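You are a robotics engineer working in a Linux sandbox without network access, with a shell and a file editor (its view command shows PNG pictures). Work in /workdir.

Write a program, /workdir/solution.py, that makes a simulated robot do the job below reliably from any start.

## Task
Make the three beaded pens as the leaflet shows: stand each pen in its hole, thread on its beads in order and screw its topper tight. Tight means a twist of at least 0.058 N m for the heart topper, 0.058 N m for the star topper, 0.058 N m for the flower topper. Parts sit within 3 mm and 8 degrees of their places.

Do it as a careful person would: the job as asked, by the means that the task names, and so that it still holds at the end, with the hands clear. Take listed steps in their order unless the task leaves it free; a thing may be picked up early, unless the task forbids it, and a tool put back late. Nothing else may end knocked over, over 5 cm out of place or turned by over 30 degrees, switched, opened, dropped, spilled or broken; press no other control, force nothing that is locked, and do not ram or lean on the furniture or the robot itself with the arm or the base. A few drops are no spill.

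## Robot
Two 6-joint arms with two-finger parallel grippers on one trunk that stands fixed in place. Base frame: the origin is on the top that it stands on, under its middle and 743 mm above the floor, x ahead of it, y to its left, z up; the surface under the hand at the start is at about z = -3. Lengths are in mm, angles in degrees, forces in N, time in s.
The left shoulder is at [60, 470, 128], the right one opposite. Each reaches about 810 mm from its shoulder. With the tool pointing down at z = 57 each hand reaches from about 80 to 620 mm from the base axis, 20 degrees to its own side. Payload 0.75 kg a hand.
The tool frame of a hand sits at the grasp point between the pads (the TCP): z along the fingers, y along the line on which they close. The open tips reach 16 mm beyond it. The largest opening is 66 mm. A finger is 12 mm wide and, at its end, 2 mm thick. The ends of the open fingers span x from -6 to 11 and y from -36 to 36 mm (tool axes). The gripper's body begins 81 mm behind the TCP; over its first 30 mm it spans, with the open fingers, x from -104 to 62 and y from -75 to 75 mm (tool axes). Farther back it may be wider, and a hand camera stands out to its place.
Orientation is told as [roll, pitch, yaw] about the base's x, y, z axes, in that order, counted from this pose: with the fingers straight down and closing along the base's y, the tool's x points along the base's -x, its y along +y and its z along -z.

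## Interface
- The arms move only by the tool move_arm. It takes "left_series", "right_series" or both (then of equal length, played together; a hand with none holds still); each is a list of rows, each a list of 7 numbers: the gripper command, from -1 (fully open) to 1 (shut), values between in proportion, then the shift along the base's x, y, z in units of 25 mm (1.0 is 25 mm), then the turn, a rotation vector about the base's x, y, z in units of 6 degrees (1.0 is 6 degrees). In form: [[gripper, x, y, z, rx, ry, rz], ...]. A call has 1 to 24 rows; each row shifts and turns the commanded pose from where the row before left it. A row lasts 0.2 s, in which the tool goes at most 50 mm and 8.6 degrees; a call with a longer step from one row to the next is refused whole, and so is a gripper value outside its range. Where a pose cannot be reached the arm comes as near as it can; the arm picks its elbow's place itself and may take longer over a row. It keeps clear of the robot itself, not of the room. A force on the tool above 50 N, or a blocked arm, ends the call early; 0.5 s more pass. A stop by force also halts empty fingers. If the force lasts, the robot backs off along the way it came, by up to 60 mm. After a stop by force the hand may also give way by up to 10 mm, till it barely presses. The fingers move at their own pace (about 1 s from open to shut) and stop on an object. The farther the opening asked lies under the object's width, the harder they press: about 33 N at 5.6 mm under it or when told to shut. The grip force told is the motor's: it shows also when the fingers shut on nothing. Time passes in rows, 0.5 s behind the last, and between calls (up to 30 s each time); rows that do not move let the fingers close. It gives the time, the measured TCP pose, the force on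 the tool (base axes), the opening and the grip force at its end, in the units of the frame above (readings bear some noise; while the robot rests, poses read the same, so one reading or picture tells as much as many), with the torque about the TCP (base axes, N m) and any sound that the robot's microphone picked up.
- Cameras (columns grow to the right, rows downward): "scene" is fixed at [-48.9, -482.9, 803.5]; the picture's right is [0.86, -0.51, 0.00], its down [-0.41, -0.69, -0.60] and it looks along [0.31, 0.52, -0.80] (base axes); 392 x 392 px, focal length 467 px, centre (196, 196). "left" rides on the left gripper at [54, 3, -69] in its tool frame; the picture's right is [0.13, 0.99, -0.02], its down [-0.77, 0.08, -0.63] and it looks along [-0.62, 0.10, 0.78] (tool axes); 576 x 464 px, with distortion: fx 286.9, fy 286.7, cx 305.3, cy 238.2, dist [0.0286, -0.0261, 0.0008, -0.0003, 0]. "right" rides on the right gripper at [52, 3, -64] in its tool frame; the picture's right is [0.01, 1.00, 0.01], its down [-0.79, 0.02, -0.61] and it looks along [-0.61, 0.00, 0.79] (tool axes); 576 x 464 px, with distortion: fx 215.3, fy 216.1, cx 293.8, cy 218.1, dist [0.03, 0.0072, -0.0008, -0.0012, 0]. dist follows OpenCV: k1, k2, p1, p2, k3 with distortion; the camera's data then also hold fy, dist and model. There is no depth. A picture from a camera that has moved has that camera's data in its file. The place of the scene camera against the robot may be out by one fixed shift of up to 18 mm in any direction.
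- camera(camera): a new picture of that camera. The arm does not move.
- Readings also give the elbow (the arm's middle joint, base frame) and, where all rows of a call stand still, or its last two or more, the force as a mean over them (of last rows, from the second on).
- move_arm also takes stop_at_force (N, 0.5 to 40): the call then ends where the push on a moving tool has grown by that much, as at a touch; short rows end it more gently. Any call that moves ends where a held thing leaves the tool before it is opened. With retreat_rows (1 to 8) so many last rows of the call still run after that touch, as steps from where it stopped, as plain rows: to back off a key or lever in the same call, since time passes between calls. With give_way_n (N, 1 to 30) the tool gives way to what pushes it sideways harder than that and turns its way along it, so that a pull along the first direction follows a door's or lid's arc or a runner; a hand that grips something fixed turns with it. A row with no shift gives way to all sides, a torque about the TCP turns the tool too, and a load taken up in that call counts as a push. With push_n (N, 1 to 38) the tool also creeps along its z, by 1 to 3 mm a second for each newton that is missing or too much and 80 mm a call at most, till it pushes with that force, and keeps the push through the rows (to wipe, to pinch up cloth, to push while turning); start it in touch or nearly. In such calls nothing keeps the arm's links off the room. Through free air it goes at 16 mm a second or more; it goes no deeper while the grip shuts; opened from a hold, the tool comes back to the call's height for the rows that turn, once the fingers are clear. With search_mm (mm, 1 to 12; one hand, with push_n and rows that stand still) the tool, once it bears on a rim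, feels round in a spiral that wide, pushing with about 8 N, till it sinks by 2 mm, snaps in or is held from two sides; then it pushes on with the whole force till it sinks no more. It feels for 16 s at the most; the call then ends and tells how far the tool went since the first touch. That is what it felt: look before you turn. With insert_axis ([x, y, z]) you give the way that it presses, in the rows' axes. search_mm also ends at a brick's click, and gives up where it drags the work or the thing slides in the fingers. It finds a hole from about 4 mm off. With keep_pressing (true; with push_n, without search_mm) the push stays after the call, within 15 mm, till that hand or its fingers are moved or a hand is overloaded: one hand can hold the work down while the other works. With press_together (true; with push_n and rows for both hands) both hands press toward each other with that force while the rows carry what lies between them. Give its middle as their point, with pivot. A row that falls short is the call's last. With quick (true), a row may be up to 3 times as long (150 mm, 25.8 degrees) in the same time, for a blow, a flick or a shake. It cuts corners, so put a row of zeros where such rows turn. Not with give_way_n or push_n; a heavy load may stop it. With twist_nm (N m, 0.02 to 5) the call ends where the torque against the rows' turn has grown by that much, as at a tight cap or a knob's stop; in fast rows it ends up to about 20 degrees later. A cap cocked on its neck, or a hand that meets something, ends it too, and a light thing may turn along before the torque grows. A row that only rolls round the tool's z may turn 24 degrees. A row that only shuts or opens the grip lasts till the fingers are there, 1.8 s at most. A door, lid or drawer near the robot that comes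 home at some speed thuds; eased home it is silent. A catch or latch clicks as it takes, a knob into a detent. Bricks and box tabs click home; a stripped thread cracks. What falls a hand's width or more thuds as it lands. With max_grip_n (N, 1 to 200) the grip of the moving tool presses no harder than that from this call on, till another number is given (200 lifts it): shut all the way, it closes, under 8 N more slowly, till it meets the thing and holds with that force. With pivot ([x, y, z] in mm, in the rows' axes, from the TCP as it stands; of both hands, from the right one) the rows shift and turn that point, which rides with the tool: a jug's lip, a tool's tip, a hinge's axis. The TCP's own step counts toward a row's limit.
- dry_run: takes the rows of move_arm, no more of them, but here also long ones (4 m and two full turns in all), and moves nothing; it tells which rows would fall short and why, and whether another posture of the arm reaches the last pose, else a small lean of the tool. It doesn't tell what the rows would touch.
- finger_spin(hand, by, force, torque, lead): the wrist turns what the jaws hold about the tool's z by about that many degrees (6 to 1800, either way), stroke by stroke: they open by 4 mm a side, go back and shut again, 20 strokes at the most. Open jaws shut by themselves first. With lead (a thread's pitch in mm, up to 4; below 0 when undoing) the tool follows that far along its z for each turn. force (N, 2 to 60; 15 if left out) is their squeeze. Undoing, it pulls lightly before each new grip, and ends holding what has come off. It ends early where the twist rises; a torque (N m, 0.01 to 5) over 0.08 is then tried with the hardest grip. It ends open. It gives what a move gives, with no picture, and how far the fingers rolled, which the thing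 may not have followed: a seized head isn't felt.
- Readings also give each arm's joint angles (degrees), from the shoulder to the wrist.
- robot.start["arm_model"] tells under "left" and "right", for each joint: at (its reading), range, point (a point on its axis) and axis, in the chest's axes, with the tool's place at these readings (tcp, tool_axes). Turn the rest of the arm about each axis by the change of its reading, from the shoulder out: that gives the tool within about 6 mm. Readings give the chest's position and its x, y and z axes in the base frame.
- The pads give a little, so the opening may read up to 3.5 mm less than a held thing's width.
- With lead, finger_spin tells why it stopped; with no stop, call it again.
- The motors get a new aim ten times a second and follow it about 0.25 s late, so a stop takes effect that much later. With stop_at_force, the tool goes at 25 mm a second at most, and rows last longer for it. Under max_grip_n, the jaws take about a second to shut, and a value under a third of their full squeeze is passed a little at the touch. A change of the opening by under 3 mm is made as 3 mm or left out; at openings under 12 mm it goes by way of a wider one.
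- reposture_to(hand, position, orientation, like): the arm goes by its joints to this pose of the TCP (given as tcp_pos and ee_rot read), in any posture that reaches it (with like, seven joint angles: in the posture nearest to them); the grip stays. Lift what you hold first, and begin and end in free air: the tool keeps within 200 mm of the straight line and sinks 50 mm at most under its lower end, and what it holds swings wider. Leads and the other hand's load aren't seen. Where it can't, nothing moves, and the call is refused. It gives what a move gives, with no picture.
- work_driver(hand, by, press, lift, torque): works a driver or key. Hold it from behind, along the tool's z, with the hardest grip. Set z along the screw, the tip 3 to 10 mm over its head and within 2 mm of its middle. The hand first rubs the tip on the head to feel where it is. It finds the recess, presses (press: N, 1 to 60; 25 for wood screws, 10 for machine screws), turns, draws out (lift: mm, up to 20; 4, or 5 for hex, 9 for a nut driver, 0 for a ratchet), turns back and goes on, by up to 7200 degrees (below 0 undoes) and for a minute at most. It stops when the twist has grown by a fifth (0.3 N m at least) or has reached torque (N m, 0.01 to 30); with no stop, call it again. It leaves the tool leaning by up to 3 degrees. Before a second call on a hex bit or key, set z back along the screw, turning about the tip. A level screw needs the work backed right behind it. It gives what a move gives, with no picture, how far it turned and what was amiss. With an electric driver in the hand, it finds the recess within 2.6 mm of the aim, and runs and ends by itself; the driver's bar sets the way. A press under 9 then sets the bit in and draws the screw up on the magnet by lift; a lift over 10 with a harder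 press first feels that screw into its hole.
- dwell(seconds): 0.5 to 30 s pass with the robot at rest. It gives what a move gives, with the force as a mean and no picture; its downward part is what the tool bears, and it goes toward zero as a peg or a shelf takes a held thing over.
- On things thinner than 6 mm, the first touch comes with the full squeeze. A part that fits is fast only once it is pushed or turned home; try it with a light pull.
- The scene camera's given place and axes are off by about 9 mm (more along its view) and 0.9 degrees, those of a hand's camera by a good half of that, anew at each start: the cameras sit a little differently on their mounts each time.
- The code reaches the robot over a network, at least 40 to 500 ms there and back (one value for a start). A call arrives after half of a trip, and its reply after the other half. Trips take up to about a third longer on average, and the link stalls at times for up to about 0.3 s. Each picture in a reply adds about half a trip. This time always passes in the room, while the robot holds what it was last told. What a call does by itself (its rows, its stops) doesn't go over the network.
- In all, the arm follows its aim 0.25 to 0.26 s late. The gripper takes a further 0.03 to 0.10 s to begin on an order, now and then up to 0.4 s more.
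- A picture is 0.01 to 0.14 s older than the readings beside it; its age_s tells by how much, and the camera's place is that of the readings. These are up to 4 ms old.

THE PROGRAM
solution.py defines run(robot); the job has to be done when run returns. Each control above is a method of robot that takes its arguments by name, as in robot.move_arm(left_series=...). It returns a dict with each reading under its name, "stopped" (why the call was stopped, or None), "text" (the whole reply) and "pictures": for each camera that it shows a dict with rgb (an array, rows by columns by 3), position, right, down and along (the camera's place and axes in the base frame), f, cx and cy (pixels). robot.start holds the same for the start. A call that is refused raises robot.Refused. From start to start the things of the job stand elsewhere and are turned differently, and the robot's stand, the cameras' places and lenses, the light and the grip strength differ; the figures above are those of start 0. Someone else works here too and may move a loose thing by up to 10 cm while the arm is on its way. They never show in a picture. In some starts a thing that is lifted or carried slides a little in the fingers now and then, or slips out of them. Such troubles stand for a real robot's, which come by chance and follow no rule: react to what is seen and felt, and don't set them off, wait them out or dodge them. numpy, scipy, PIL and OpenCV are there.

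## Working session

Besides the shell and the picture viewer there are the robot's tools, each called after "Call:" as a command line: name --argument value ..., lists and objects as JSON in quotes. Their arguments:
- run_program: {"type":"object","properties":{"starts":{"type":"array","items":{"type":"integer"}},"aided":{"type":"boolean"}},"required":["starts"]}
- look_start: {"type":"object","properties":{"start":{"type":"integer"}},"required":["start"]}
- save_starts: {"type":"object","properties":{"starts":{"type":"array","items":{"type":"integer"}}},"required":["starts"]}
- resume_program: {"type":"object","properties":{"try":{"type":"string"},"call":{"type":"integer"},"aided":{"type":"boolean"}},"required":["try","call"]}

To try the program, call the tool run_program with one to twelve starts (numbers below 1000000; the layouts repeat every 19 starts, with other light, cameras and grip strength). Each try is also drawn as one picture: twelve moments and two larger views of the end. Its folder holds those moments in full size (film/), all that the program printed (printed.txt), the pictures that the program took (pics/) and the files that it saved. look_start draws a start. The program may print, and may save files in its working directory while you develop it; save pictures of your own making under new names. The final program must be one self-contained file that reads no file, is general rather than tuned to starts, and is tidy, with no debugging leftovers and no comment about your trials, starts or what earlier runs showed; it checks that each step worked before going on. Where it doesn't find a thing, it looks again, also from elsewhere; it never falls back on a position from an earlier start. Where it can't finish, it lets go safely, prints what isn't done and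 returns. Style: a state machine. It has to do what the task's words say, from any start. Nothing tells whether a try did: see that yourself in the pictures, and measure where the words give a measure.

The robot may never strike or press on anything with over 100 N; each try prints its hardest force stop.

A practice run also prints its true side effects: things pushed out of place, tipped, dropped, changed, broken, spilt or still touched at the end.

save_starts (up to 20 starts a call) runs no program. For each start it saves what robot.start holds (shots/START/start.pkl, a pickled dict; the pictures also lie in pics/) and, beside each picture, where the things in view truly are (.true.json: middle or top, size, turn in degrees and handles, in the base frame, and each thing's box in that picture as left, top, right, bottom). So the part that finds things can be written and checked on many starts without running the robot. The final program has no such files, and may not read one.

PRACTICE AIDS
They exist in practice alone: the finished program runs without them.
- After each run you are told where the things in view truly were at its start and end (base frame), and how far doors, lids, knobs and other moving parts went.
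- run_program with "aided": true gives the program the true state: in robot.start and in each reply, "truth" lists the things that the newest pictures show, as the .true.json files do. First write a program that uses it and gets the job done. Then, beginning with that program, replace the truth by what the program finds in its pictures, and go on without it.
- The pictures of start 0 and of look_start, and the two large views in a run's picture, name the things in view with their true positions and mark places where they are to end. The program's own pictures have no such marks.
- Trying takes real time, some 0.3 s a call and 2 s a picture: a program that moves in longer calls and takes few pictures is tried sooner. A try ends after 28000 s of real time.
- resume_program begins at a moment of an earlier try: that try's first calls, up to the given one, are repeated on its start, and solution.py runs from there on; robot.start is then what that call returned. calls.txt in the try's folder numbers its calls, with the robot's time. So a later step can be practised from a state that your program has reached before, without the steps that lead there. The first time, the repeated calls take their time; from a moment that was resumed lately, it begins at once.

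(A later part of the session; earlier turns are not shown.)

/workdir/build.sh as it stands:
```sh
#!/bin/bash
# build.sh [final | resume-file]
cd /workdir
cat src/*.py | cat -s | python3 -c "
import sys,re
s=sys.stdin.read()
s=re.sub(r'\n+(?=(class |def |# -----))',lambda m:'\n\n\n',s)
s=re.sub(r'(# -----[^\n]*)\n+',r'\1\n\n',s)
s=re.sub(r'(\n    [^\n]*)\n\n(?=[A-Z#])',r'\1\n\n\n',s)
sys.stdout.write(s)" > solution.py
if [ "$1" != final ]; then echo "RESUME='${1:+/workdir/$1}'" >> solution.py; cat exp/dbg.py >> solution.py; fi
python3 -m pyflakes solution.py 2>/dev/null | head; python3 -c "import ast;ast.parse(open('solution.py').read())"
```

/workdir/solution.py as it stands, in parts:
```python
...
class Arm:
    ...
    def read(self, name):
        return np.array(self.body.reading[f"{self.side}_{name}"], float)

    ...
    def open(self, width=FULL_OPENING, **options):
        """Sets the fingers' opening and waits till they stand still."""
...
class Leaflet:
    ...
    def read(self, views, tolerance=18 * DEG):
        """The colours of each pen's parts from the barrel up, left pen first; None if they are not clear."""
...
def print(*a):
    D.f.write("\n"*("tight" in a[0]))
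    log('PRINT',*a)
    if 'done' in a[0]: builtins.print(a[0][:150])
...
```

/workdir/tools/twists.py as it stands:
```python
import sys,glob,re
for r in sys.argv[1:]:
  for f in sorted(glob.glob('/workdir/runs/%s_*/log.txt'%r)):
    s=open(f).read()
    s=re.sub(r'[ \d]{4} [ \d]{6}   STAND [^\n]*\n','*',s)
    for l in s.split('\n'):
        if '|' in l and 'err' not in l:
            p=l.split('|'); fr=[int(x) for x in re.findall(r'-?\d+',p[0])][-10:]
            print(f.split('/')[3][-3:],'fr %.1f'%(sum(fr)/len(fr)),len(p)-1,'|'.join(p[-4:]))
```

View /workdir/runs/052_start117/film.png

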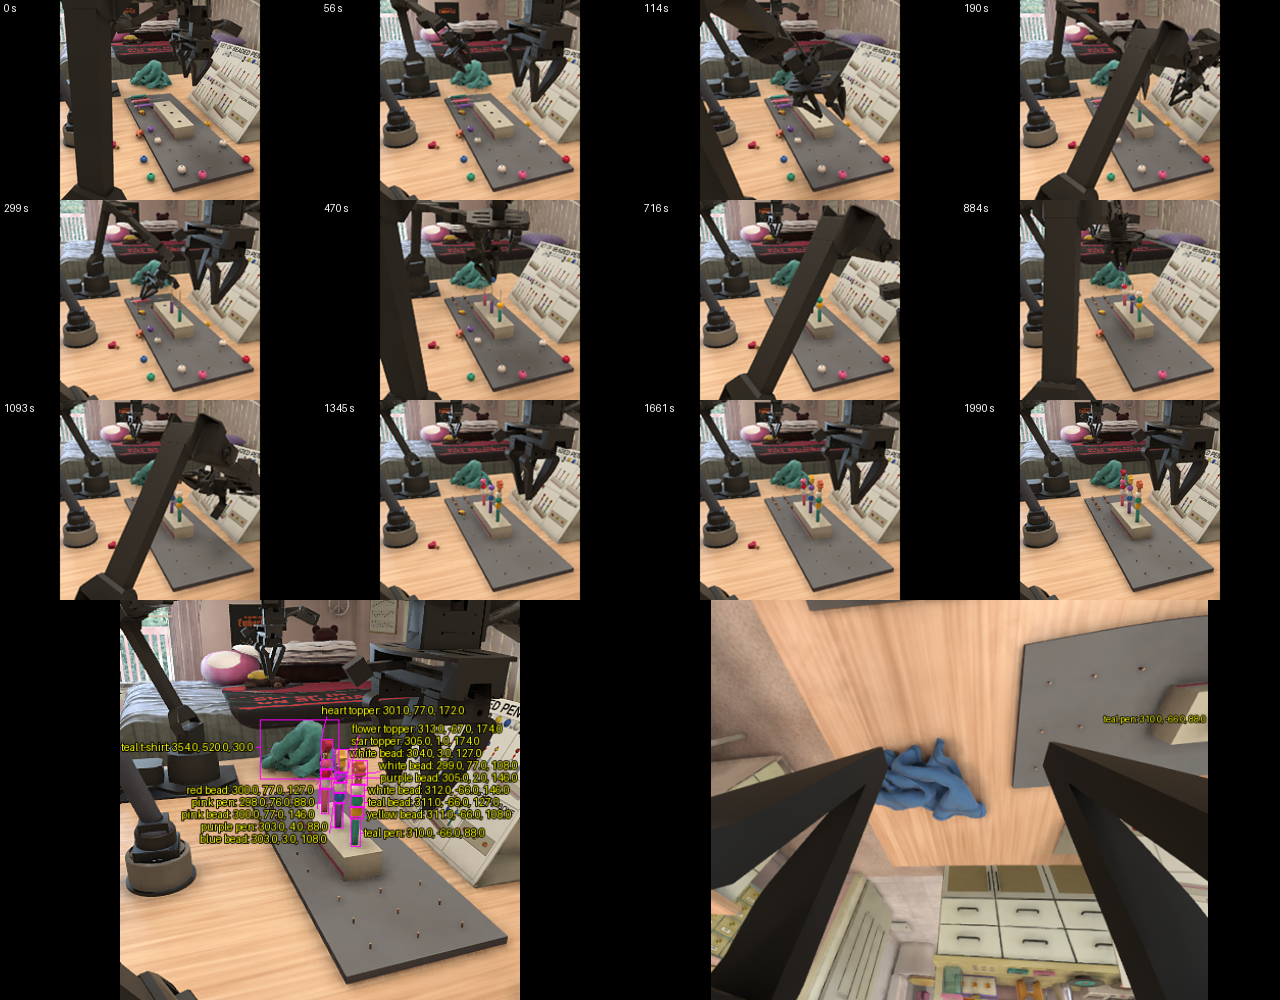

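Call:
resume_program --try "051_start123" --call 624 --aided true

```text
start 123: the program ran to its end; ended at 2651 s after 503 calls; force stops 0; side effects: none; picture: runs/053_start123/film.png
truly, at the start (base frame, mm): pink pen middle [284.0, 238.0, 18.0], turned -89.0 degrees; white bead middle [152.0, -26.0, 1.0], turned -115.0 degrees; red bead middle [429.0, -258.0, 13.0], turned -42.0 degrees; pink bead middle [326.0, -279.0, 1.0], turned -129.0 degrees; teal pen middle [283.0, 292.0, 18.0], turned -89.0 degrees; blue bead middle [287.0, -191.0, 13.0], turned 129.0 degrees; white bead middle [427.0, -109.0, 13.0], turned 137.0 degrees; teal bead middle [190.0, -212.0, 1.0], turned -12.0 degrees; purple pen middle [286.0, 184.0, 18.0], turned -89.0 degrees; yellow bead middle [422.0, 116.0, 13.0], turned -14.0 degrees; purple bead middle [242.0, -32.0, 14.0], turned -96.0 degrees; white bead middle [164.0, -107.0, 1.0], turned 83.0 degrees; heart topper middle [234.0, -77.0, 10.0], turned -77.0 degrees; star topper middle [140.0, 95.0, -2.0], turned 19.0 degrees; flower topper middle [106.0, 8.0, -2.0], turned -15.0 degrees; pen stand middle [317.0, 29.0, 25.0], turned -89.0 degrees
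truly, at the end (base frame, mm): pink pen middle [292.0, 96.0, 82.0], turned 32.0 degrees; white bead middle [293.0, 96.0, 103.0], turned -159.0 degrees; red bead middle [293.0, 97.0, 121.0], turned 133.0 degrees; pink bead middle [294.0, 97.0, 139.0], turned 143.0 degrees; teal pen middle [293.0, 26.0, 82.0], turned -39.0 degrees; blue bead middle [293.0, 25.0, 103.0], turned 121.0 degrees; white bead middle [294.0, 25.0, 121.0], turned 173.0 degrees; teal bead middle [294.0, 25.0, 139.0], turned 62.0 degrees; purple pen middle [293.0, -44.0, 82.0], turned 52.0 degrees; yellow bead middle [294.0, -44.0, 103.0], turned 172.0 degrees; purple bead middle [295.0, -45.0, 121.0], turned 106.0 degrees; white bead middle [295.0, -45.0, 139.0], turned -110.0 degrees; heart topper middle [294.0, 97.0, 166.0], turned 90.0 degrees; star topper middle [295.0, 25.0, 167.0], turned 93.0 degrees; flower topper middle [296.0, -45.0, 167.0], turned -89.0 degrees; blue towel middle [409.0, -456.0, 17.0], its own corners [[325.0, -406.0, -5.0], [394.0, -549.0, -5.0], [346.0, -544.0, 30.0], [513.0, -326.0, -5.0]], 25% lying open
all three pens are done
```

```bash
cd /workdir; python3 tools/twists.py 053; echo; python3 tools/twists.py 051 | grep "^123"; grep -a "STAND\|PRINT\|TIGHTEN\|FACE" runs/053_start123/log.txt | sed 's/^[ 0-9|^-]* \([0-9]\{3,4\}  \)/\1/' | cut -c1-200 | tail -60
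```

```text
123 fr 2.7 9  2 2 4 12 11 | 12 8 9 4 12 ^ | 14 15 10 14 10 | 14 ^* 12* 17 21
123 fr 2.0 8  -2 4 4 3 5 | -1 4 4 8 5 | 13 7* 9* 15* 14 | 10 892   2079   shut 7.6 exp 12.3
123 fr 2.5 2  0 4 1 7 0 1 2 3 5 2 | 12* 9 17 15 14* | 17
123 fr 1.4 7  3 -2 3 -2 4 | 5 -2 3 -1 2 | 2 1 6 8 14 |* 4* 14 22* 16

123 fr 2.0 8  1 2 6 4 1 | 7 1 4 10 12 | 7 13 8 13 8 |* 17 21
123 fr 2.2 8  2 1 3 4 11 | 6 5 4 9 10 | 12 10* 7 17* 12 | 14
123 fr 1.9 6  5 4 5 3 4 | 7 5 2 4 4 | 4 7 4 10* 4 | 9* 10* 13 14* 13
624   1427 TIGHTEN flower topper cpu 1 mem 101
1674   STAND [-2.  1.  0. -1.]
1676   STAND [-2.  0.  0. -1.]
735   1678 PRINT the flower topper is tight at 0.11 N m
784   1795 TIGHTEN star topper cpu 9 mem 223
2061   STAND [-3.  0.  0.  0.]
2063   STAND [-3. -1.  0.  0.]
2065   STAND [-2. -1.  0. -1.]
892   2079 PRINT tighten: the fingers have lost the teal pen
896   2088 TIGHTEN star topper cpu 12 mem 232
2104   STAND [0. 3. 0. 0.]
2164   STAND [-4.  0.  0.  0.]
2172   STAND [-2.  1.  0. -1.]
937   2183 PRINT the star topper is tight at 0.13 N m
951   2225 PRINT locate: the heart topper has to be looked for anew
997   2331 TIGHTEN heart topper cpu 20 mem 232
2539   STAND [-2. -1.  0.  2.]
2542   STAND [-2. -1.  0.  0.]
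2545   STAND [-2. -2.  0.  1.]
1087   2545 PRINT the heart topper is tight at 0.13 N m
2553   STAND [1. 2. 0. 0.]
1096   2576 FACE flower topper cpu 23 mem 232
 31112   2614 FACE flower topper cpu 24 mem 232
1117   2624 FACE star topper cpu 25 mem 232
1121   2632 FACE heart topper cpu 26 mem 232
1127   2650 PRINT all three pens are done
```

```bash
cd /workdir && ./build.sh final && wc solution.py && sed -n 1,520p solution.py
```

```text
  2914  16526 140792 solution.py
"""Makes the three beaded pens that the leaflet shows.

The arms first calibrate themselves from their own pictures. After that every part is
found, taken, checked in the fingers, fitted and checked again by a state machine (Job).
Lengths are in mm, angles in radians unless a name says otherwise, poses are 4x4 matrices.
"""
import copy
import itertools
from enum import Enum, auto
from typing import NamedTuple

import cv2
import numpy as np
from scipy import ndimage, sparse
from scipy.optimize import least_squares, linear_sum_assignment
from scipy.sparse.csgraph import connected_components
from scipy.spatial.distance import cdist
from scipy.spatial.transform import Rotation

DEG = np.pi / 180
EX, EY, EZ = np.eye(3)
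SIDES = ("left", "right")


class Setback(Exception):
    """A step did not work out; the state machine decides what to do next."""


class SeatLost(Setback):
    """The stand, or a pen in it, is not where it was."""


# --------------------------------------------------------------------------- geometry

def norm(v):
    return np.linalg.norm(v, axis=-1)


def unit(v):
    v = np.asarray(v, float)
    return v / np.maximum(norm(v), 1e-12)[..., None]


def dot(a, b):
    return np.sum(np.multiply(a, b), axis=-1)


def angle_between(a, b):
    return np.arccos(np.clip(dot(unit(a), unit(b)), -1, 1))


def across(v, axis):
    """The part of v at right angles to the unit vector axis."""
    return v - dot(v, axis)[..., None] * axis


def turn(vector):
    return Rotation.from_rotvec(vector).as_matrix()


def turn_vector(matrix):
    return Rotation.from_matrix(matrix).as_rotvec()


def swing(a, b):
    """The smallest rotation that takes direction a to direction b."""
    axis = np.cross(a, b)
    if norm(axis) < 1e-9:
        axis = np.cross(a, [0.6, 0.8, 0.1])
    return turn(unit(axis) * angle_between(a, b))


def about(axis, angle):
    """Rotations about coordinate axis 0, 1 or 2, for one angle or an array of them."""
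    angle = np.asarray(angle, float)
    m = np.zeros(angle.shape + (3, 3))
    i, j = (axis + 1) % 3, (axis + 2) % 3
    m[..., axis, axis] = 1
    m[..., i, i] = m[..., j, j] = np.cos(angle)
    m[..., j, i] = np.sin(angle)
    m[..., i, j] = -np.sin(angle)
    return m


def skew(v):
    return np.cross(np.eye(3), np.asarray(v)[..., None, :])


def transposed(m):
    return np.swapaxes(m, -1, -2)


def pose(rotation=np.eye(3), place=np.zeros(3)):
    rotation, place = np.asarray(rotation, float), np.asarray(place, float)
    t = np.zeros(np.broadcast_shapes(rotation.shape[:-2], place.shape[:-1]) + (4, 4))
    t[..., :3, :3], t[..., :3, 3], t[..., 3, 3] = rotation, place, 1
    return t


def inverse(t):
    back = transposed(t[..., :3, :3])
    return pose(back, -(back @ t[..., :3, 3:])[..., 0])


def shifted(t, by):
    return pose(t[..., :3, :3], t[..., :3, 3] + by)


def turned(t, rotation, pivot):
    return pose(rotation, pivot - rotation @ pivot) @ t


def apply(t, points):
    """Points moved by one pose."""
    return np.asarray(points, float) @ t[:3, :3].T + t[:3, 3]


def ring(count):
    angles = np.arange(count) * 2 * np.pi / count
    return np.stack([np.cos(angles), np.sin(angles), 0 * angles], -1)


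def dome(count):
    """Directions spread evenly over the upper half of a sphere."""
    z, angles = (np.arange(count) + 0.5) / count, np.arange(count) * np.pi * (3 - np.sqrt(5))
    return np.c_[np.sqrt(1 - z * z) * np.cos(angles), np.sqrt(1 - z * z) * np.sin(angles), z]


def ball_row(start, end, radius, count):
    """Balls along a line, as rows of x, y, z and radius."""
    return np.c_[np.linspace(start, end, count), np.full(count, radius)]


def moved_balls(frames, balls):
    """Balls moved by one pose or by each of several."""
    centres = balls[:, :3] @ transposed(frames[..., :3, :3]) + frames[..., None, :3, 3]
    return np.concatenate([centres, np.broadcast_to(balls[:, 3:], centres.shape[:-1] + (1,))], -1)


# --------------------------------------------------------------------------- colours

# Hue and its tolerance in degrees, least and most saturation, and least brightness of each
# paint, in a picture that shows the board as a middle grey.
PAINTS = {
    "any": (0, 999, -1, 2, -1),
    "white": (0, 999, -1, 0.35, 0.22),
    "red": (357, 19, 0.58, 2, 0.10),
    "pink": (334, 28, 0.28, 0.68, 0.14),
    "purple": (270, 30, 0.22, 2, 0.12),
    "blue": (217, 20, 0.33, 2, 0.12),
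    "teal": (168, 32, 0.30, 2, 0.10),
    "yellow": (50, 19, 0.50, 2, 0.14),
    "orange": (22, 15, 0.50, 2, 0.14),
    "brass": (38, 22, 0.48, 2, 0.14),
}
PAINT = {name: index for index, name in enumerate(PAINTS)}
SHADES = {"white": (1, 1, 1), "red": (1, 0.18, 0.2), "pink": (1, 0.42, 0.62), "purple": (0.72, 0.48, 1),
          "blue": (0.32, 0.56, 1), "teal": (0.32, 1, 0.9), "yellow": (1, 0.84, 0.2), "orange": (1, 0.5, 0.22)}
WOODY_PAINTS = [PAINT["yellow"], PAINT["orange"], PAINT["brass"]]


def ramp(value, middle, width):
    return np.clip((value - middle) / width + 0.5, 0, 1)


def hsv(colours):
    flat = np.asarray(colours, np.float32).reshape(1, -1, 3)
    return np.moveaxis(cv2.cvtColor(flat, cv2.COLOR_RGB2HSV).reshape(np.shape(colours)), -1, 0)


def likeness(colours, paints):
    """How well colours suit rows of a palette, from 0 to 1."""
    hue, saturation, value = hsv(colours)
    middle, tolerance, pale, rich, dark = np.moveaxis(paints, -1, 0)
    return (ramp(tolerance, np.abs((hue - middle + 180) % 360 - 180), 10) * ramp(value, dark, 0.08)
            * ramp(saturation, pale, 0.14) * ramp(rich, saturation, 0.1))


def named(colours, names):
    """Shares out some paint names among as many colours. Also tells the worst mismatch, as an angle."""
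    mismatch = angle_between(np.array(colours)[:, None], [SHADES[name] for name in names])
    rows, chosen = linear_sum_assignment(mismatch ** 2)
    return [names[k] for k in chosen], mismatch[rows, chosen].max()


# --------------------------------------------------------------------------- arms

TOOL_DOWN = np.diag([-1.0, 1.0, -1.0])
WRIST_TO_TOOL = np.array([[0, 0, 1], [0, 1, 0], [-1, 0, 0.0]])
MOVING_JOINTS = [0, 1, 3, 4, 5, 6]
ROLL = np.eye(6)[5]
FULL_OPENING = 66.0
RELEASE = 14.0                      # how far the fingers open to let go
FINGER_TIP = 16.3
PINCH = np.array([2.0, 0, 9.5])     # where in the tool frame small things are held
# Sections of a finger: z, least and most x, inner and outer y beyond half the opening.
FINGER_SECTIONS = np.array([[FINGER_TIP, -2, 8, 0, 2], [0, -8.5, 11.5, 0.5, 10], [-35, -23, 20, 3, 25],
                            [-55, -30, 31, 5, 29], [-68, -30, 31, 5, 29]])
FINGER = np.array([[x, y, row[0]] for row in FINGER_SECTIONS for x in row[1:3] for y in row[3:]])
CARRIAGE = np.array(list(itertools.product((-30, 31), (12, 50), (-52, -72))))


def tool_axes(heading, pitch, lean=0.0):
    """Fingers down, then pitched ahead, leaned to the left and turned to a heading."""
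    return about(2, heading) @ about(0, lean) @ about(1, -np.asarray(pitch)) @ TOOL_DOWN


def in_calls(rows):
    """Rows in even shares, each no longer than a call may be."""
    return np.array_split(rows, -(-len(rows) // 24))


class Linkage:
    """Geometry of one arm, with its elbow up and its wrist bent downward."""

    def __init__(self, model, chest):
        at = np.radians(model["at"])[MOVING_JOINTS]
        points = np.array(model["point"])[MOVING_JOINTS]
        mirror = np.sign(model["axis"][0][2])
        self.signs = np.array([mirror, 1, 1, mirror, 1, mirror])
        self.shoulder = points[1] + chest
        upper = points[2] - points[1]
        self.crank = np.arctan2(upper @ about(2, mirror * at[0])[:, 0], upper[2]) - at[1]
        self.upper, self.fore = norm(upper), norm(points[4] - points[2])
        self.hand = norm(model["tcp"] - points[4])
        self.low, self.high = np.radians(model["range"])[MOVING_JOINTS].T
        self.low[2] = self.crank
        self.low[4] = 8 * DEG

    def chain(self, q):
        """Elbow, wrist and tool pose for joint angles q."""
        q = np.moveaxis(q * self.signs, -1, 0)
        waist = about(2, q[0])
        elbow = self.shoulder + (waist @ about(1, q[1] + self.crank))[..., 2] * self.upper
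        forearm = waist @ about(1, q[1] + q[2] - np.pi / 2)
        wrist = elbow + forearm[..., 0] * self.fore
        axes = forearm @ about(0, q[3]) @ about(1, q[4]) @ about(0, q[5]) @ WRIST_TO_TOOL
        return elbow, wrist, pose(axes, wrist + axes[..., 2] * self.hand)

    def forward(self, q):
        return self.chain(q)[2]

    def solve(self, t):
        """Joint angles for tool poses; NaN beyond the arm's reach."""
        w = t[..., :3, 3] - t[..., :3, 2] * self.hand - self.shoulder
        waist, span = np.arctan2(w[..., 1], w[..., 0]), norm(w)
        a, b = self.upper, self.fore
        with np.errstate(invalid="ignore"):
            lift = np.arccos((a * a + span * span - b * b) / (2 * a * span))
            elbow = np.arccos((span * span - a * a - b * b) / (2 * a * b)) + self.crank
        shoulder = np.arctan2(norm(w[..., :2]), w[..., 2]) - lift - self.crank
        forearm = about(2, waist) @ about(1, shoulder + elbow - np.pi / 2)
        m = transposed(forearm) @ t[..., :3, :3] @ WRIST_TO_TOOL.T
        return self.signs * np.stack([waist, shoulder, elbow, np.arctan2(m[..., 1, 0], -m[..., 2, 0]),
                                      np.arccos(np.clip(m[..., 0, 0], -1, 1)),
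                                      np.arctan2(m[..., 0, 1], m[..., 0, 2])], -1)

    def softness(self, q):
        """How far each joint sags under the arm's weight, and how far friction holds it back."""
        elbow, wrist, tool = self.chain(q)
        out = unit(np.append((wrist - self.shoulder)[:2], 0))
        hand = wrist + 100 * tool[:3, 2] - 10 * tool[:3, 0]
        load = 9.81e-3 * (0.85 * elbow + 0.55 * wrist + 0.62 * hand - 2.02 * self.shoulder) @ out
        step = np.eye(6)[3:5] * 1e-3
        rise = (self.forward(q + step) - tool)[:, 2] @ [-10, 0, -100, 1] / 1e-3
        wrist_load = -9.81e-3 * 0.63 * rise
        sag = [0, 0.17 * load + 0.15, 0.39, 0.6 * wrist_load[0], 0.25 * wrist_load[1], 0]
        drag = [0.15, 0.52 + 0.085 * abs(load), 0.46, 0.15, 0.2, 0.18]
        return np.radians(sag), np.radians(drag)


class Body:
    """The line to the robot, with its newest readings and its two arms."""

    def __init__(self, robot):
        self.robot, self.reading = robot, robot.start
        self.arms = [Arm(self, side) for side in SIDES]

    def call(self, name, **arguments):
        try:
            return getattr(self.robot, name)(**arguments)
        except self.robot.Refused as refusal:
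            raise Setback(f"the robot refused {name}: {refusal}") from None

    def order(self, name, **arguments):
        """A call that moves. A stop leaves the commanded poses unknown."""
        self.reading = self.call(name, **arguments)
        if self.reading["stopped"]:
            for arm in self.arms:
                arm.lose_aim()
            raise Setback(f"the robot stopped: {self.reading['stopped']}")


class Arm:
    """One arm, moved in true poses: joint offsets, sag and friction are made up for."""

    def __init__(self, body, side):
        self.body, self.side = body, side
        self.outward = 1 if side == "left" else -1
        self.links = Linkage(body.reading["arm_model"][side], np.array(body.reading["chest position"]))
        self.offsets = np.zeros(6)
        self.mount, self.base = np.eye(4), np.eye(4)
        self.aim = self.read_pose()
        self.aim_known = False
        self.heading = np.zeros(6)              # the way that each joint went last
        self.grip = -1.0
        self.load, self.hold = None, None       # the part in the fingers, and its frame in the tool's
        self.held_width = 0.0
        self.way_out = None                     # the shift that takes the hand out of a tight place
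        self.gains, self.clarity, self.table_colour = np.full(3, 1 / 200, np.float32), 1.0, None
        self.palette = np.array(list(PAINTS.values()), np.float32)
        self.bracket = inverse(self.aim) @ camera_pose(body.reading["pictures"][side])
        self.rest = self.solve(pose(TOOL_DOWN, [250, 380 * self.outward, 280]))

    def read(self, name):
        return np.array(self.body.reading[f"{self.side}_{name}"], float)

    def read_pose(self):
        axes = Rotation.from_euler("xyz", self.read("ee_rot"), degrees=True).as_matrix()
        return pose(axes @ TOOL_DOWN, self.read("tcp_pos"))

    def read_joints(self):
        return np.radians(self.read("joint angles"))[MOVING_JOINTS]

    def correction(self, read_joints):
        """The motion that takes a pose as read to where the hand truly is."""
        return self.forward(read_joints + self.offsets) @ inverse(self.links.forward(read_joints))

    def forward(self, q):
        return self.base @ self.links.forward(q)

    @property
    def tool(self):
        return self.correction(self.read_joints()) @ self.read_pose()

    @property
    def joints(self):
        coarse, fine = self.read_joints() + self.offsets, self.solve(self.tool, -np.pi)
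        return fine if np.all(np.abs(fine - coarse) < 0.5 * DEG) else coarse

    @property
    def opening(self):
        return float(self.read("gripper_width"))

    @property
    def idle(self):
        return not self.load and self.way_out is None

    @property
    def eye(self):
        """The camera's pose in the tool frame."""
        return self.bracket @ self.mount

    def solve(self, tool, margin=4 * DEG):
        """True joint angles for true tool poses; NaN where a joint would near its stop."""
        q = self.links.solve(inverse(self.base) @ tool)
        read = q - self.offsets
        inside = np.all((read > self.links.low + margin) & (read < self.links.high - margin), -1)
        return np.where(inside[..., None], q, np.nan)

    def eased(self, q, shift):
        """The posture q with the tool shifted, and tilted outward as far as it takes to reach there."""
        tool = shifted(self.forward(q), shift)
        hinge = np.cross(EZ, unit(across(self.links.shoulder - tool[:3, 3], EZ)))
        found = self.solve(pose(turn(np.outer(np.arange(60) * DEG, hinge)) @ tool[:3, :3], tool[:3, 3]), 2 * DEG)
        good = (np.abs(found - q).max(1) < 2) & (found[:, 2] >= min(q[2] - DEG, self.links.crank + 14 * DEG))
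        return found[good.argmax()] if good.any() else q

    def raised(self, q, height):
        return self.eased(q, EZ * max(height - self.forward(q)[2, 3], 0))

    def look(self):
        return View(self.body.call("camera", camera=self.side)["pictures"][self.side], self)

    def set_aim(self, q):
        """Goes to q by an absolute order, after which the commanded pose is known."""
        order = q - self.offsets - self.links.softness(q)[0]
        aim = self.links.forward(order)
        angles = Rotation.from_matrix(aim[:3, :3] @ TOOL_DOWN).as_euler("xyz", degrees=True)
        self.lose_aim()
        self.body.order("reposture_to", hand=self.side, position=aim[:3, 3].tolist(), orientation=angles.tolist(),
                        like=np.insert(np.degrees(order), 2, 0).tolist())
        self.aim, self.aim_known, self.heading = aim, True, np.zeros(6)

    def lose_aim(self):
        self.aim, self.aim_known = self.read_pose(), False

    def send(self, aims, **options):
        """Plays commanded poses, one a row."""
        rows, last = [], self.aim
        for aim in aims:
            shift = aim[:3, 3] - last[:3, 3]
            twist = np.degrees(turn_vector(aim[:3, :3] @ last[:3, :3].T))
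            parts = int(max(norm(shift) / 49, norm(twist) / 8.4)) + 1
            shift, twist = np.round(shift / parts, 1), np.round(twist / parts, 2)     # the robot's finest steps
            rows += [[self.grip, *(shift / 25).tolist(), *(twist / 6).tolist()]] * parts
            last = pose(turn(parts * twist * DEG) @ last[:3, :3], last[:3, 3] + parts * shift)
        for some in in_calls(rows):
            self.body.order("move_arm", **{f"{self.side}_series": some.tolist()}, **options)
        self.aim = last

    def follow(self, path):
        """Goes along true joint angles, one a row, each joint led by its friction."""
        for steps in in_calls(list(zip(path, path[1:]))):
            aims = []
            for before, q in steps:
                self.heading = np.clip(self.heading + (q - before) / (0.08 * DEG), -1, 1)
                sag, drag = self.links.softness(q)
                aims.append(self.links.forward(q - self.offsets - sag + drag * self.heading))
            self.send(aims)
            if self.miss(self.forward(q)) > 40 or np.abs(self.joints - q).max() > 25 * DEG:
                self.lose_aim()
                raise Setback(f"the {self.side} arm has been held back")

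    def paced(self, corners, speed):
        """Rows along a joint path that start and end softly; speed is in mm a row."""
        corners = np.asarray(corners)
        fine = np.concatenate([np.linspace(a, b, 12, endpoint=False) for a, b in zip(corners, corners[1:])]
                              + [corners[-1:]])
        tools = self.links.forward(fine)
        steps = np.maximum.reduce([
            norm(np.diff(tools[:, :3, 3], axis=0)),
            norm(turn_vector(tools[1:, :3, :3] @ transposed(tools[:-1, :3, :3]))) * 5.5 / DEG,
            np.abs(np.diff(fine, axis=0)).max(1) * 4 / DEG])
        along = np.append(0, np.cumsum(steps + 1e-9))
        marks, step = [0.0], 0.0
        while marks[-1] < along[-1]:
            left = along[-1] - marks[-1]
            step = min(speed, step + 14, max(0.55 * left, 0.6))
            marks.append(along[-1] if left < step + 0.2 else marks[-1] + step)
        return np.stack([np.interp(marks, along, joint) for joint in fine.T], -1)

    def move(self, corners, speed=38):
        """Goes to each of some postures in turn, slowing down at each."""
        corners = [self.joints, *corners]
        legs = [self.paced(leg, speed)[1:] for leg in zip(corners, corners[1:])]
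        self.follow(np.concatenate([corners[:1], *legs]))

    def line(self, start, end):
        """Postures along a straight line between two tool poses."""
        shares = np.linspace(0, 1, 9)[:, None]
        twist = turn_vector(end[:3, :3] @ start[:3, :3].T)
        return self.solve(pose(turn(shares * twist) @ start[:3, :3],
                               start[:3, 3] + shares * (end[:3, 3] - start[:3, 3])), 1 * DEG)

    def slide(self, end, speed=8):
        """Moves the tool in a straight line."""
        path = self.line(self.tool, end)
        if not np.abs(np.diff(path, axis=0)).max() < 1:
            raise Setback(f"the {self.side} arm cannot reach there")
        self.follow(self.paced(path, speed))

    def miss(self, goal):
        return norm(goal[:3, 3] - self.tool[:3, 3])

    def settle(self, goal, tolerance=0.8):
        """Comes down on a pose, and anew while the tool ends off it unless it is held up. Its height counts half."""
        self.slide(goal, 4)
        for _ in range(5):
            if norm((self.tool - goal)[:3, 3] * [1, 1, 0.5]) < tolerance or self.miss(goal) > 5:
                return
            self.slide(self.forward(self.eased(self.solve(goal, 0), 13 * EZ)))
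            self.slide(goal, 4)

    def has_load(self):
        self.open(0)
        return self.opening > 0.6 * self.held_width

    def check_load(self):
        if self.opening < 0.6 * self.held_width:
            raise Setback(f"the {self.load} has slipped out of the fingers")

    def let_go(self):
        """Opens the fingers a little if they press on something."""
        self.load = None
        if self.grip > 0.99:
            self.open(self.opening + RELEASE)

    def withdraw(self):
        """Leaves a tight place, with its load if it has one."""
        way_out, self.way_out = self.way_out, None
        if way_out is not None:
            if not self.load:
                self.let_go()
            self.slide(self.forward(self.eased(self.joints, way_out)))

    def open(self, width=FULL_OPENING, **options):
        """Sets the fingers' opening and waits till they stand still."""
        self.grip = float(np.clip(1 - 2 * width / FULL_OPENING, -1, 1))
        for _ in range(4):
            before = self.opening
            self.send([self.aim] * 2, **options)
            if min(abs(self.opening - width), abs(self.opening - before)) < 1.5:
                return

    def shut_on(self, width, force=200):
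        """Shuts the fingers and tells whether they then hold something of about a width."""
        self.open(0, max_grip_n=force)
        return -4.5 < self.opening - width < 2.5

    @property
    def twist(self):
        """The torque in N m with which the hand turns clockwise, with the wrist's friction."""
        return -self.read("moment") @ self.read_pose()[:3, 2]

    def strain(self, q):
        """How awkward postures are; infinite for those out of reach."""
        cost = (0.7 * np.abs(q[..., 3]) + 0.35 * np.abs(q[..., 5]) + 2 * np.maximum(q[..., 4] - 1.9, 0)
                + 4 * np.maximum(0.6 - q[..., 4], 0) + 3 * np.maximum(self.links.crank + 0.8 - q[..., 2], 0)
                + 5 * np.maximum(q[..., 2] - 2.45, 0))
        return np.where(np.isfinite(cost), cost, np.inf)


# --------------------------------------------------------------------------- cameras

def camera_pose(picture):
    axes = np.array([picture["right"], picture["down"], picture["along"]], float).T
    return pose(Rotation.from_matrix(axes).as_matrix(), picture["position"])
```

```bash
cd /workdir && ./build.sh final && python3 -m pyflakes solution.py; grep -n -i "truth\|debug\|open(\"\|pickle\|imwrite\|start [0-9]\|earlier run\|TODO\|trial" solution.py; grep -n "print(" solution.py; awk 'length>122' solution.py | wc -l; grep -n "#" solution.py | grep -v "# -----" | cut -c1-170
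```

```text
2281:TRIAL_LIFT = 14.0
2300:def trial_lift(arm, tool):
2302:    arm.slide(shifted(tool, TRIAL_LIFT * EZ), 4)
2324:        if trial_lift(arm, tool) < idle_pull + 6 and arm.miss(tool) > 7:
2326:        rock(scene, arm, part, tool, hinge, TRIAL_LIFT * bool(rocked))
2342:    arm.slide(shifted(tool, TRIAL_LIFT * EZ))
2343:    idle_pull = max(trial_lift(arm, shifted(tool, TRIAL_LIFT * EZ)), USUAL_FRICTION)
2650:                print(f"{state.name.lower()}: {setback}")
2847:        print(f"the {topper} is tight at {twist:.2f} N m")
2907:                print(f"finish: {setback}")
2909:        print(f"not done: {', '.join(left)}" if left else "all three pens are done")
8
142:# Hue and its tolerance in degrees, least and most saturation, and least brightness of each
143:# paint, in a picture that shows the board as a middle grey.
193:RELEASE = 14.0                      # how far the fingers open to let go
195:PINCH = np.array([2.0, 0, 9.5])     # where in the tool frame small things are held
196:# Sections of a finger: z, least and most x, inner and outer y beyond half the opening.
305:        self.heading = np.zeros(6)              # the way that each joint went last
307:        self.load, self.hold = None, None       # the part in the fingers, and its frame in the tool's
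309:        self.way_out = None                     # the shift that takes the hand out of a tight place
395:            shift, twist = np.round(shift / parts, 1), np.round(twist / parts, 2)     # the robot's finest steps
629:    PRIOR = np.tile(np.r_[np.radians([1.5, 0.5, 0.7, 3, 2, 4]),             # joint offsets
630:                          [5] * 3, [0.5 * DEG] * 3,                         # camera on the hand
631:                          [2] * 3, [0.3 * DEG] * 3], 2)                     # arm on the table
768:    outward: np.ndarray     # normals of the planes in which the camera's rays graze the edges
770:    paints: np.ndarray      # what lies on the inner side
860:    light = colours ** 2.2      # only in linear light does blur leave an edge in its place
1049:    # How the picture of the finished set is laid out: barrel, three beads and topper of each pen.
1135:    closings: np.ndarray    # lines on which the fingers may close
1138:    leeway: float = 4.6     # how much higher they may grip
1144:    BALLS = np.zeros((0, 4))    # its rough shape
1145:    MIDDLE = 0.0                # height of the middle of its coloured body
1146:    LYING = 0.0                 # height of its axis where it lies on a surface
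1147:    SPREAD = np.zeros(6)        # how far a first guess at its frame may be off
1148:    BULK = 17.0                 # rough radius of its coloured body
1149:    LIKELY, POSSIBLE = 0.48, 0.43   # the least scores at which it counts as found: by its outline, and with more to go by
1150:    STAYED = 0.35               # the least score at which it counts as still in the fingers
1151:    FOLD = 1                    # how often its body looks the same in a turn about its y axis
1152:    ENTRY = 0.0                 # height of the end that meets its seat
1153:    PUSHED, ENOUGH = 0.0, 0.0   # how far it is led onto its seat, and from how far on it may be let go
1154:    HALTS = ()                  # depths on that way at which the hand feels whether it is jammed
1155:    PLAY, SLANT = 0.0, 0.0      # how far off the seat's line and direction it may be there
1156:    WATCHED, WATCHED_FROM = (), 0   # heights over that end to watch meanwhile, and the elevation to do so from
1157:    GRIP = 200                  # the most squeeze in N with which it is carried
1161:        self.fitted_in = None   # the seat that it is on
1162:        self.last_seen, self.mistaken = None, []    # where it was, and where only something like it seems to be
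1326:    MOUTH = 0.0             # height at which they meet it
1327:    WOBBLE = np.zeros(6)    # how far it moves at a touch
1388:    CONE, BARREL, COLLAR, LENGTH = 11.0, 79.0, 82.0, 142.3      # heights at which its pieces end
1396:    LEAN = 4 * DEG      # the most that its hole allows
1587:    RESTS, SEATED = 4.0, 5.0    # how far the rod is in the socket before the thread takes, and at the end
1588:    # By colour: name, the face's outline, its middle and fold, and half the thickness.
1781:# An arm's foot, from the point of the base plane under its shoulder.
1849:    LEVERS = np.array([550, 550, 400, 200, 200, 100])   # roughly how far each joint moves the hand per radian
1950:        self.last_eyes, self.shunned_eyes = [], []      # the newest vantages, and those before setbacks
2106:HOVER = 38.0        # height from which a hand comes down on a part, and to which it lifts it
2107:BACK_OFF = 42.0     # how far a hand draws back along its fingers from a standing pen
2117:    frame: np.ndarray       # the part's frame
2118:    hold: np.ndarray        # the same in the tool frame
2282:USUAL_FRICTION = 8.0    # N that a rising hand reads with nothing to lift
2376:    START, GATE = 14.0, 2.5     # heights over the seat at which the part is lined up and at which its aim is checked
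2479:    # The holding hand's grips in N, tried in turn: the barrel slips in them before the thread suffers. With each goes
2480:    # the twist in N m that counts as tight, well above what is asked since the wrist's friction grows under load.
2482:    SEATED = 0.05   # a lasting twist above this shows that the barrel slips
2566:# Where the left hand looks round from: x, y, z and heading, pitch and lean in degrees. The right hand mirrors it.
2575:    SURVEY = auto()         # calibrate the arms, find the stand and the leaflet
2576:    READ = auto()           # read the colours off the leaflet
2577:    INVENTORY = auto()      # find the parts
2578:    CHOOSE = auto()         # pick the next step
2579:    LOCATE = auto()         # look closely at the part
2580:    SEEK = auto()           # search for a part that is not where it was
2582:    SET_DOWN = auto()       # lay the part where it can be taken better
2584:    CHECK = auto()          # see that the part sits in its place
2586:    FACE = auto()           # see that the topper looks to the front
2587:    RECOVER = auto()        # get the hands clear after a setback
2588:    REVIEW = auto()         # find the stand anew
2597:    PATIENCE = 20       # setbacks in one step after which the pen is left as it is
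2641:        self.tried_tools, self.taken_with = [], None    # the tool's poses in failed grasps and in the last good one
python3.13: No module named pyflakes
```

```bash
cd /workdir && sed -i 's/TRIAL_LIFT/FIRST_LIFT/g; s/trial_lift/felt_lift/g' src/*.py exp/*.py && ./build.sh final && cat > tools/names.py <<'E'
import ast,builtins,symtable,re,collections
s=open('/workdir/solution.py').read()
top=symtable.symtable(s,'s','exec')
G={x.get_name() for x in top.get_symbols() if x.is_assigned() or x.is_imported() or x.is_namespace()}
def walk(t):
    for x in t.get_symbols():
        if x.is_global() and x.is_referenced() and x.get_name() not in G and not hasattr(builtins,x.get_name()): print('undefined',x.get_name(),t.get_name())
        if t.get_type()=='function' and x.is_local() and x.is_assigned() and not x.is_referenced() and x.get_name()!='_' and not any(x.get_name() in [y.get_name() for y in c.get_symbols()] for c in t.get_children()): print('unused local',x.get_name(),t.get_name())
    for c in t.get_children(): walk(c)
walk(top)
words=collections.Counter(re.findall(r'\w+',s))
for n in ast.walk(ast.parse(s)):
    if isinstance(n,(ast.FunctionDef,ast.ClassDef)) and words[n.name]<2: print('unused def',n.name)
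    if isinstance(n,ast.Name) and isinstance(n.ctx,ast.Store) and words[n.id]<2: print('unused name',n.id)
    if isinstance(n,ast.Attribute) and isinstance(n.ctx,ast.Store) and words[n.attr]<2: print('unused attr',n.attr)
E
python3 tools/names.py; awk 'length>122{print FILENAME": "FNR": "length}' src/*.py; sed -n '/^FIRST_LIFT/,/^class Turning/p' solution.py
```

```text
undefined self top
unused local shifts read
unused local around best_views
unused local eye outline
unused local steps carried_off
unused local side cradle_balls
unused local closings holds
unused local level holds
unused local z corners
unused local held part_balls
unused local room grasps
unused local cost grasps
unused local scene shown_on_seat
unused local own shown_on_seat
unused def survey
unused def inventory
unused def choose
unused def seek
unused def set_down
unused def check
unused def recover
unused def review
src/30_fit.py: 81: 125
src/45_leaflet.py: 58: 123
src/50_parts.py: 323: 127
src/65_scene.py: 104: 129
src/65_scene.py: 131: 127
src/70_plan.py: 56: 124
src/70_plan.py: 62: 126
src/70_plan.py: 166: 126
FIRST_LIFT = 14.0
USUAL_FRICTION = 8.0    # N that a rising hand reads with nothing to lift


def checked_from_above(scene, arm, part):
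    """Refits a part to the picture of the hand that is about to grip it; it must not have moved."""
    view = scene.look(arm).amended(balls=scene.part_balls([part]))
    outline = part.outline(part.frame, view, [part.body])
    if view.sees(outline.points[outline.seen]).mean() > 0.4:
        def slid(values):
            return shifted(turned(part.frame, about(2, values[2]), part.middle), [*values[:2], 0])

        fit = Fit([view], lambda values, view: part.outline(slid(values), view), [0.7, 0.7, 0.04], (5, 3, 1.5))
        frame = slid(fit.values)
        if norm(fit.values[:2]) > 3 or fit.share * part.match(frame, [view]) < 0.12 and part.traced(frame, view) < 0.65:
            raise Setback(f"the {part} is no longer where it was")
        part.frame = frame


def felt_lift(arm, tool):
    """Raises the hand a little over a pose and tells with what force it then pulls, friction included."""
    arm.slide(shifted(tool, FIRST_LIFT * EZ), 4)
    return -arm.read("force")[2]


def rock(scene, arm, part, tool, hinge, lift):
    """Turns the hand to and fro about what it holds, as far as there is room, pulling as if to raise it by lift."""
    room, hand, held = scene.room([part]), hand_balls(arm.opening), part.balls(inverse(tool) @ part.frame)
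    for most in (26, -26, 0):
        tilts = turn(np.outer(np.linspace(most, 0, 7) * DEG, hinge))
        tools = shifted(turned(tool, tilts, apply(tool, PINCH)), lift * EZ)
        hand_gaps, part_gaps = (room.clearance(moved_balls(tools, balls)) for balls in (hand[hand[:, 2] < -10], held))
        fine = np.isfinite(arm.solve(tools)[:, 0]) & (hand_gaps > 3) & (part_gaps > part_gaps[-1] - 3)
        arm.slide(tools[fine.argmax() if fine.any() else -1], 20)


def work_free(scene, arm, part, tool, idle_pull):
    """Lifts a part a little and tells whether it came at once.

    If it is caught, the hand twists till the pads sit well and then rocks it loose.
    """
    side = unit(across(tool[:3, 1], EZ))
    for rocked, hinge in enumerate([EZ] + [np.cross(side, EZ), side] * 3):
        if felt_lift(arm, tool) < idle_pull + 6 and arm.miss(tool) > 7:
            return not rocked
        rock(scene, arm, part, tool, hinge, FIRST_LIFT * bool(rocked))
    arm.slide(tool, 4)
    raise Setback(f"the {part} does not come free")


def pick_up(scene, part, grasp):
    """Takes a part and lifts it. Tells whether it can be trusted to sit in the fingers as planned."""
    arm = grasp.arm
    scene.park(scene.other(arm))
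    arm.open(grasp.opening)
    scene.go(arm, arm.solve(shifted(grasp.tool, HOVER * EZ)))
    before = part.frame
    checked_from_above(scene, arm, part)
    frame = part.frame @ inverse(before) @ grasp.frame
    tool = shifted(grasp.tool, part.middle - part.at(part.MIDDLE, before))
    arm.way_out = HOVER * EZ
    arm.slide(shifted(tool, FIRST_LIFT * EZ))
    idle_pull = max(felt_lift(arm, shifted(tool, FIRST_LIFT * EZ)), USUAL_FRICTION)
    arm.settle(tool, 1.1)
    if arm.miss(tool) > 3:
        raise Setback(f"the fingers do not get down to the {part}")
    if not arm.shut_on(grasp.width, part.GRIP):
        raise Setback(f"the fingers have missed the {part}")
    hold, arm.held_width = inverse(arm.tool) @ frame, arm.opening
    pinched = apply(hold @ inverse(grasp.hold), PINCH)
    as_planned = work_free(scene, arm, part, tool, idle_pull)
    arm.load, arm.hold, arm.way_out = part, part.squared(shifted(hold, -EY * pinched[1])), None
    arm.slide(shifted(grasp.tool, HOVER * EZ))
    arm.check_load()
    return as_planned


def put_down(scene, arm, frame):
    tool = frame @ inverse(arm.hold)
    tool = shifted(tool, EZ * max(0.5 - scene.ground().clearance(moved_balls(tool, hand_balls(arm.opening))), 0))
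    scene.go(arm, arm.solve(shifted(tool, HOVER * EZ)))
    arm.way_out = HOVER * EZ
    arm.slide(tool, 4)
    arm.check_load()
    arm.load.frame, arm.load = frame, None
    arm.withdraw()


def present_grasp(arm):
    return Grasp(arm, arm.tool @ arm.hold, arm.hold, arm.opening, arm.opening, 0.0)


class Fitting:
    """Brings the part in one hand onto its seat while the other hand's camera looks on."""

    START, GATE = 14.0, 2.5     # heights over the seat at which the part is lined up and at which its aim is checked

    def __init__(self, scene, arm, seat):
        self.scene, self.arm, self.part, self.seat, self.watcher = scene, arm, arm.load, seat, None
        self.first_hold, self.bias = arm.hold, np.zeros(3)

    def run(self, tool):
        arm, part = self.arm, self.part
        self.scene.park(self.scene.other(arm))
        self.scene.go(arm, arm.solve(shifted(tool, 20 * EZ)))
        self.place_watcher(tool)
        self.gauge()
        arm.way_out = (part.PUSHED + self.START) * EZ
        biases = itertools.cycle(np.r_[[np.zeros(3)], 1.2 * ring(3)])
        for _ in range(7):
            arm.slide(self.lined_up(-self.START, True))
            arm.settle(self.lined_up(-self.GATE))
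            if self.gauge()[1] > 1.1 or self.slant() > part.SLANT:
                continue
            self.push()
            depth, aside = self.gauge()
            if depth > part.ENOUGH and aside < part.PLAY:
                return arm.slide(arm.tool)
            arm.slide(shifted(arm.tool, (max(depth, 0) + self.START) * EZ))
            self.bias = next(biases)
        raise Setback(f"the {part} does not go onto its seat")

    def push(self):
        """Leads the part onto its seat, but no farther once the hand is held up."""
        for goal in [self.lined_up(depth) for depth in (*self.part.HALTS, self.part.PUSHED)]:
            self.arm.slide(goal, 2)
            if (self.arm.tool - goal)[:3, 3] @ self.seat.axis > 3.5:
                return

    def place_watcher(self, tool):
        arm, part, seat = self.arm, self.part, self.seat
        entry = part.at(part.ENTRY, arm.tool @ arm.hold)
        own_side = unit(across(apply(arm.tool, arm.eye[:3, 3]) - entry, EZ))
        deep = shifted(tool, -part.PUSHED * EZ)
        swept = arm_balls(arm, arm.solve(np.array([deep, drawn_back(deep)])), hand_balls(arm.opening + RELEASE))
        self.watcher = self.scene.turn_to(
            [self.scene.other(arm)], entry + np.outer(part.WATCHED, EZ),
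            lambda toward: rising(part.WATCHED_FROM)(toward) + 8 * (unit(across(toward, EZ)) @ own_side) ** 4,
            without=[seat], more=swept + [0, 0, 0, 8])

    def doubt(self, frames):
        """What speaks against frames of the part: it seldom slides far, and never into a pad."""
        slip = (inverse(self.arm.tool) @ frames @ inverse(self.first_hold) @ [*PINCH, 1])[..., :3] - PINCH
        return 0.008 * norm(slip) + 0.1 * np.maximum(np.abs(slip[..., 1]) - 1, 0)

    def sight_part(self):
        """Refits the part to new pictures from both hands, which are returned in agreement with each other."""
        arm, part = self.arm, self.part
        arm.check_load()
        views = [self.scene.look(each) for each in (arm, self.watcher) if each]
        part.frame = arm.tool @ self.first_hold
        frame, score = part.refound(views, part.SPREAD / 4, arm.tool @ slipped(self.first_hold), self.doubt)
        if score < part.STAYED:
            raise Setback(f"the {part} is not to be seen in the fingers")
        if norm(part.at(part.ENTRY, frame) - part.at(part.ENTRY)) > 1.5:
            part.frame, self.first_hold = frame, inverse(arm.tool) @ frame

        def outline(values, view):
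            return part.outline(part.nudged(part.frame, values), view).shifted(values[6:] * (view.arm is not arm))

        values = Fit(views, outline, [*part.SPREAD / 5, 0.4, 0.4, 0.4], (4, 2.5, 1.5)).values
        part.frame = part.nudged(part.frame, values)
        arm.hold = inverse(arm.tool) @ part.frame
        return [view.amended(-values[6:] * (view.arm is not arm)) for view in views]

    def gauge(self):
        """Refits part and seat to new pictures. Returns how deep the part is on the seat and how far off its line."""
        part, seat = self.part, self.seat
        views = self.sight_part()
        seat.track([view.amended(balls=[part.balls(), *self.scene.part_balls([seat, *seat.beads])]) for view in views])
        entry = part.at(part.ENTRY) - seat.at(seat.MOUTH) - self.bias
        return -entry @ seat.axis, norm(across(entry, seat.axis))

    def slant(self):
        return angle_between(self.arm.tool[:3, :3] @ self.arm.hold[:3, 2], self.seat.axis)

    def lined_up(self, depth, upright=False):
        """The tool's pose with the part at a depth on the seat's line, turned along that line if upright."""
        part, seat = self.part, self.seat
        axes = (self.arm.tool @ self.arm.hold)[:3, :3]
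        if upright and self.slant() > 15 * DEG:
            raise Setback(f"the {part} has turned in the fingers")
        if upright and self.slant() > part.SLANT / 3:
            axes = swing(axes[:, 2], seat.axis) @ axes
        entry = seat.at(seat.MOUTH) + self.bias - depth * seat.axis
        return pose(axes, entry - axes[:, 2] * part.ENTRY * part.scale) @ inverse(self.arm.hold)


def slipped(hold):
    """The ways in which a part may sit after it has slid between the pads."""
    x, z, angles = np.array(list(itertools.product(np.arange(-6, 7, 3), np.arange(-6, 7, 3), np.arange(-24, 25, 4)))).T
    return pose(about(1, angles * DEG), PINCH + np.c_[x, 0 * x, z]) @ shifted(hold, -PINCH)


class Turning:
```

```bash
cd /workdir && grep -n "def top" solution.py; awk 'length>120{print FILENAME":"FNR":"$0}' src/*.py
```

```text
1001:    def top(self):
src/30_fit.py:61:    outward = unit(toward) * near + np.cross(EZ, unit(toward)) * np.sqrt(1 - near ** 2) * np.resize([1, -1], radii.shape)
src/30_fit.py:81:    return np.any((along > 0) & (along < length + balls[:, 3]) & (dot(centres, centres) - along ** 2 < balls[:, 3] ** 2), -1)
src/45_leaflet.py:58:            [likeness(picture, np.array(PAINTS[name])) for name in names if name != "white"], 0), 1.2) for names in kinds])
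src/50_parts.py:44:    LIKELY, POSSIBLE = 0.48, 0.43   # the least scores at which it counts as found: by its outline, and with more to go by
src/50_parts.py:323:        return np.concatenate([ball_row(self.at(height) - EZ * drop - 7 * side, self.at(height) - EZ * drop + 7 * side, 4.5, 3)
src/50_parts.py:543:        holds = [Hold(self.at(self.MIDDLE + 1), self.frame[None, :3, 1], 2 * self.LYING * self.scale, np.zeros(1), 10.0)]
src/55_chart.py:53:            weight = np.minimum(view.grain(points[seen]) ** -2.0, 3) * unit(away[seen])[:, 2] ** 2 * view.arm.clarity ** 2
src/60_room.py:93:        """The path's corners after its start, or None: straight or over the top if possible, else by a random search."""
src/65_scene.py:104:                    balls=[TRUNK_BALLS - [0, 0, 0, 8], arm_balls(other, other.joints, hand_balls(other.opening) + [0, 0, 0, 2])])
src/65_scene.py:131:            return crowding(room.clearance(arm_balls(arm, q[some], hand)), 12, 24) + np.where(hidden > 0.6, np.inf, 8 * hidden)
src/70_plan.py:56:            closing = moved_balls(tools[some], np.concatenate([tip_balls(hold.width + gap) for gap in range(-2, slack, 4)]))
src/70_plan.py:62:        return list({tuple(np.round(np.r_[grasp.hold[:3, 2] * 9, grasp.hold[:3, 3] / 8])): grasp for grasp in found}.values())
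src/70_plan.py:166:            swept = arm_balls(turner, self.over(turner, topper) + np.outer(np.arange(0, 360, 30) * DEG, ROLL), hand_balls(46))
src/80_job.py:66:        return ([f"fit the {name}" for name in names[len(self.parts):]] + [f"tighten the {names[-1]}"] * (not self.tight)
src/80_job.py:328:        views = scene.two_views(stand.middle + 100 * ring(6), wish=rising(60), distances=(290, 250, 340), without=fitted)
```

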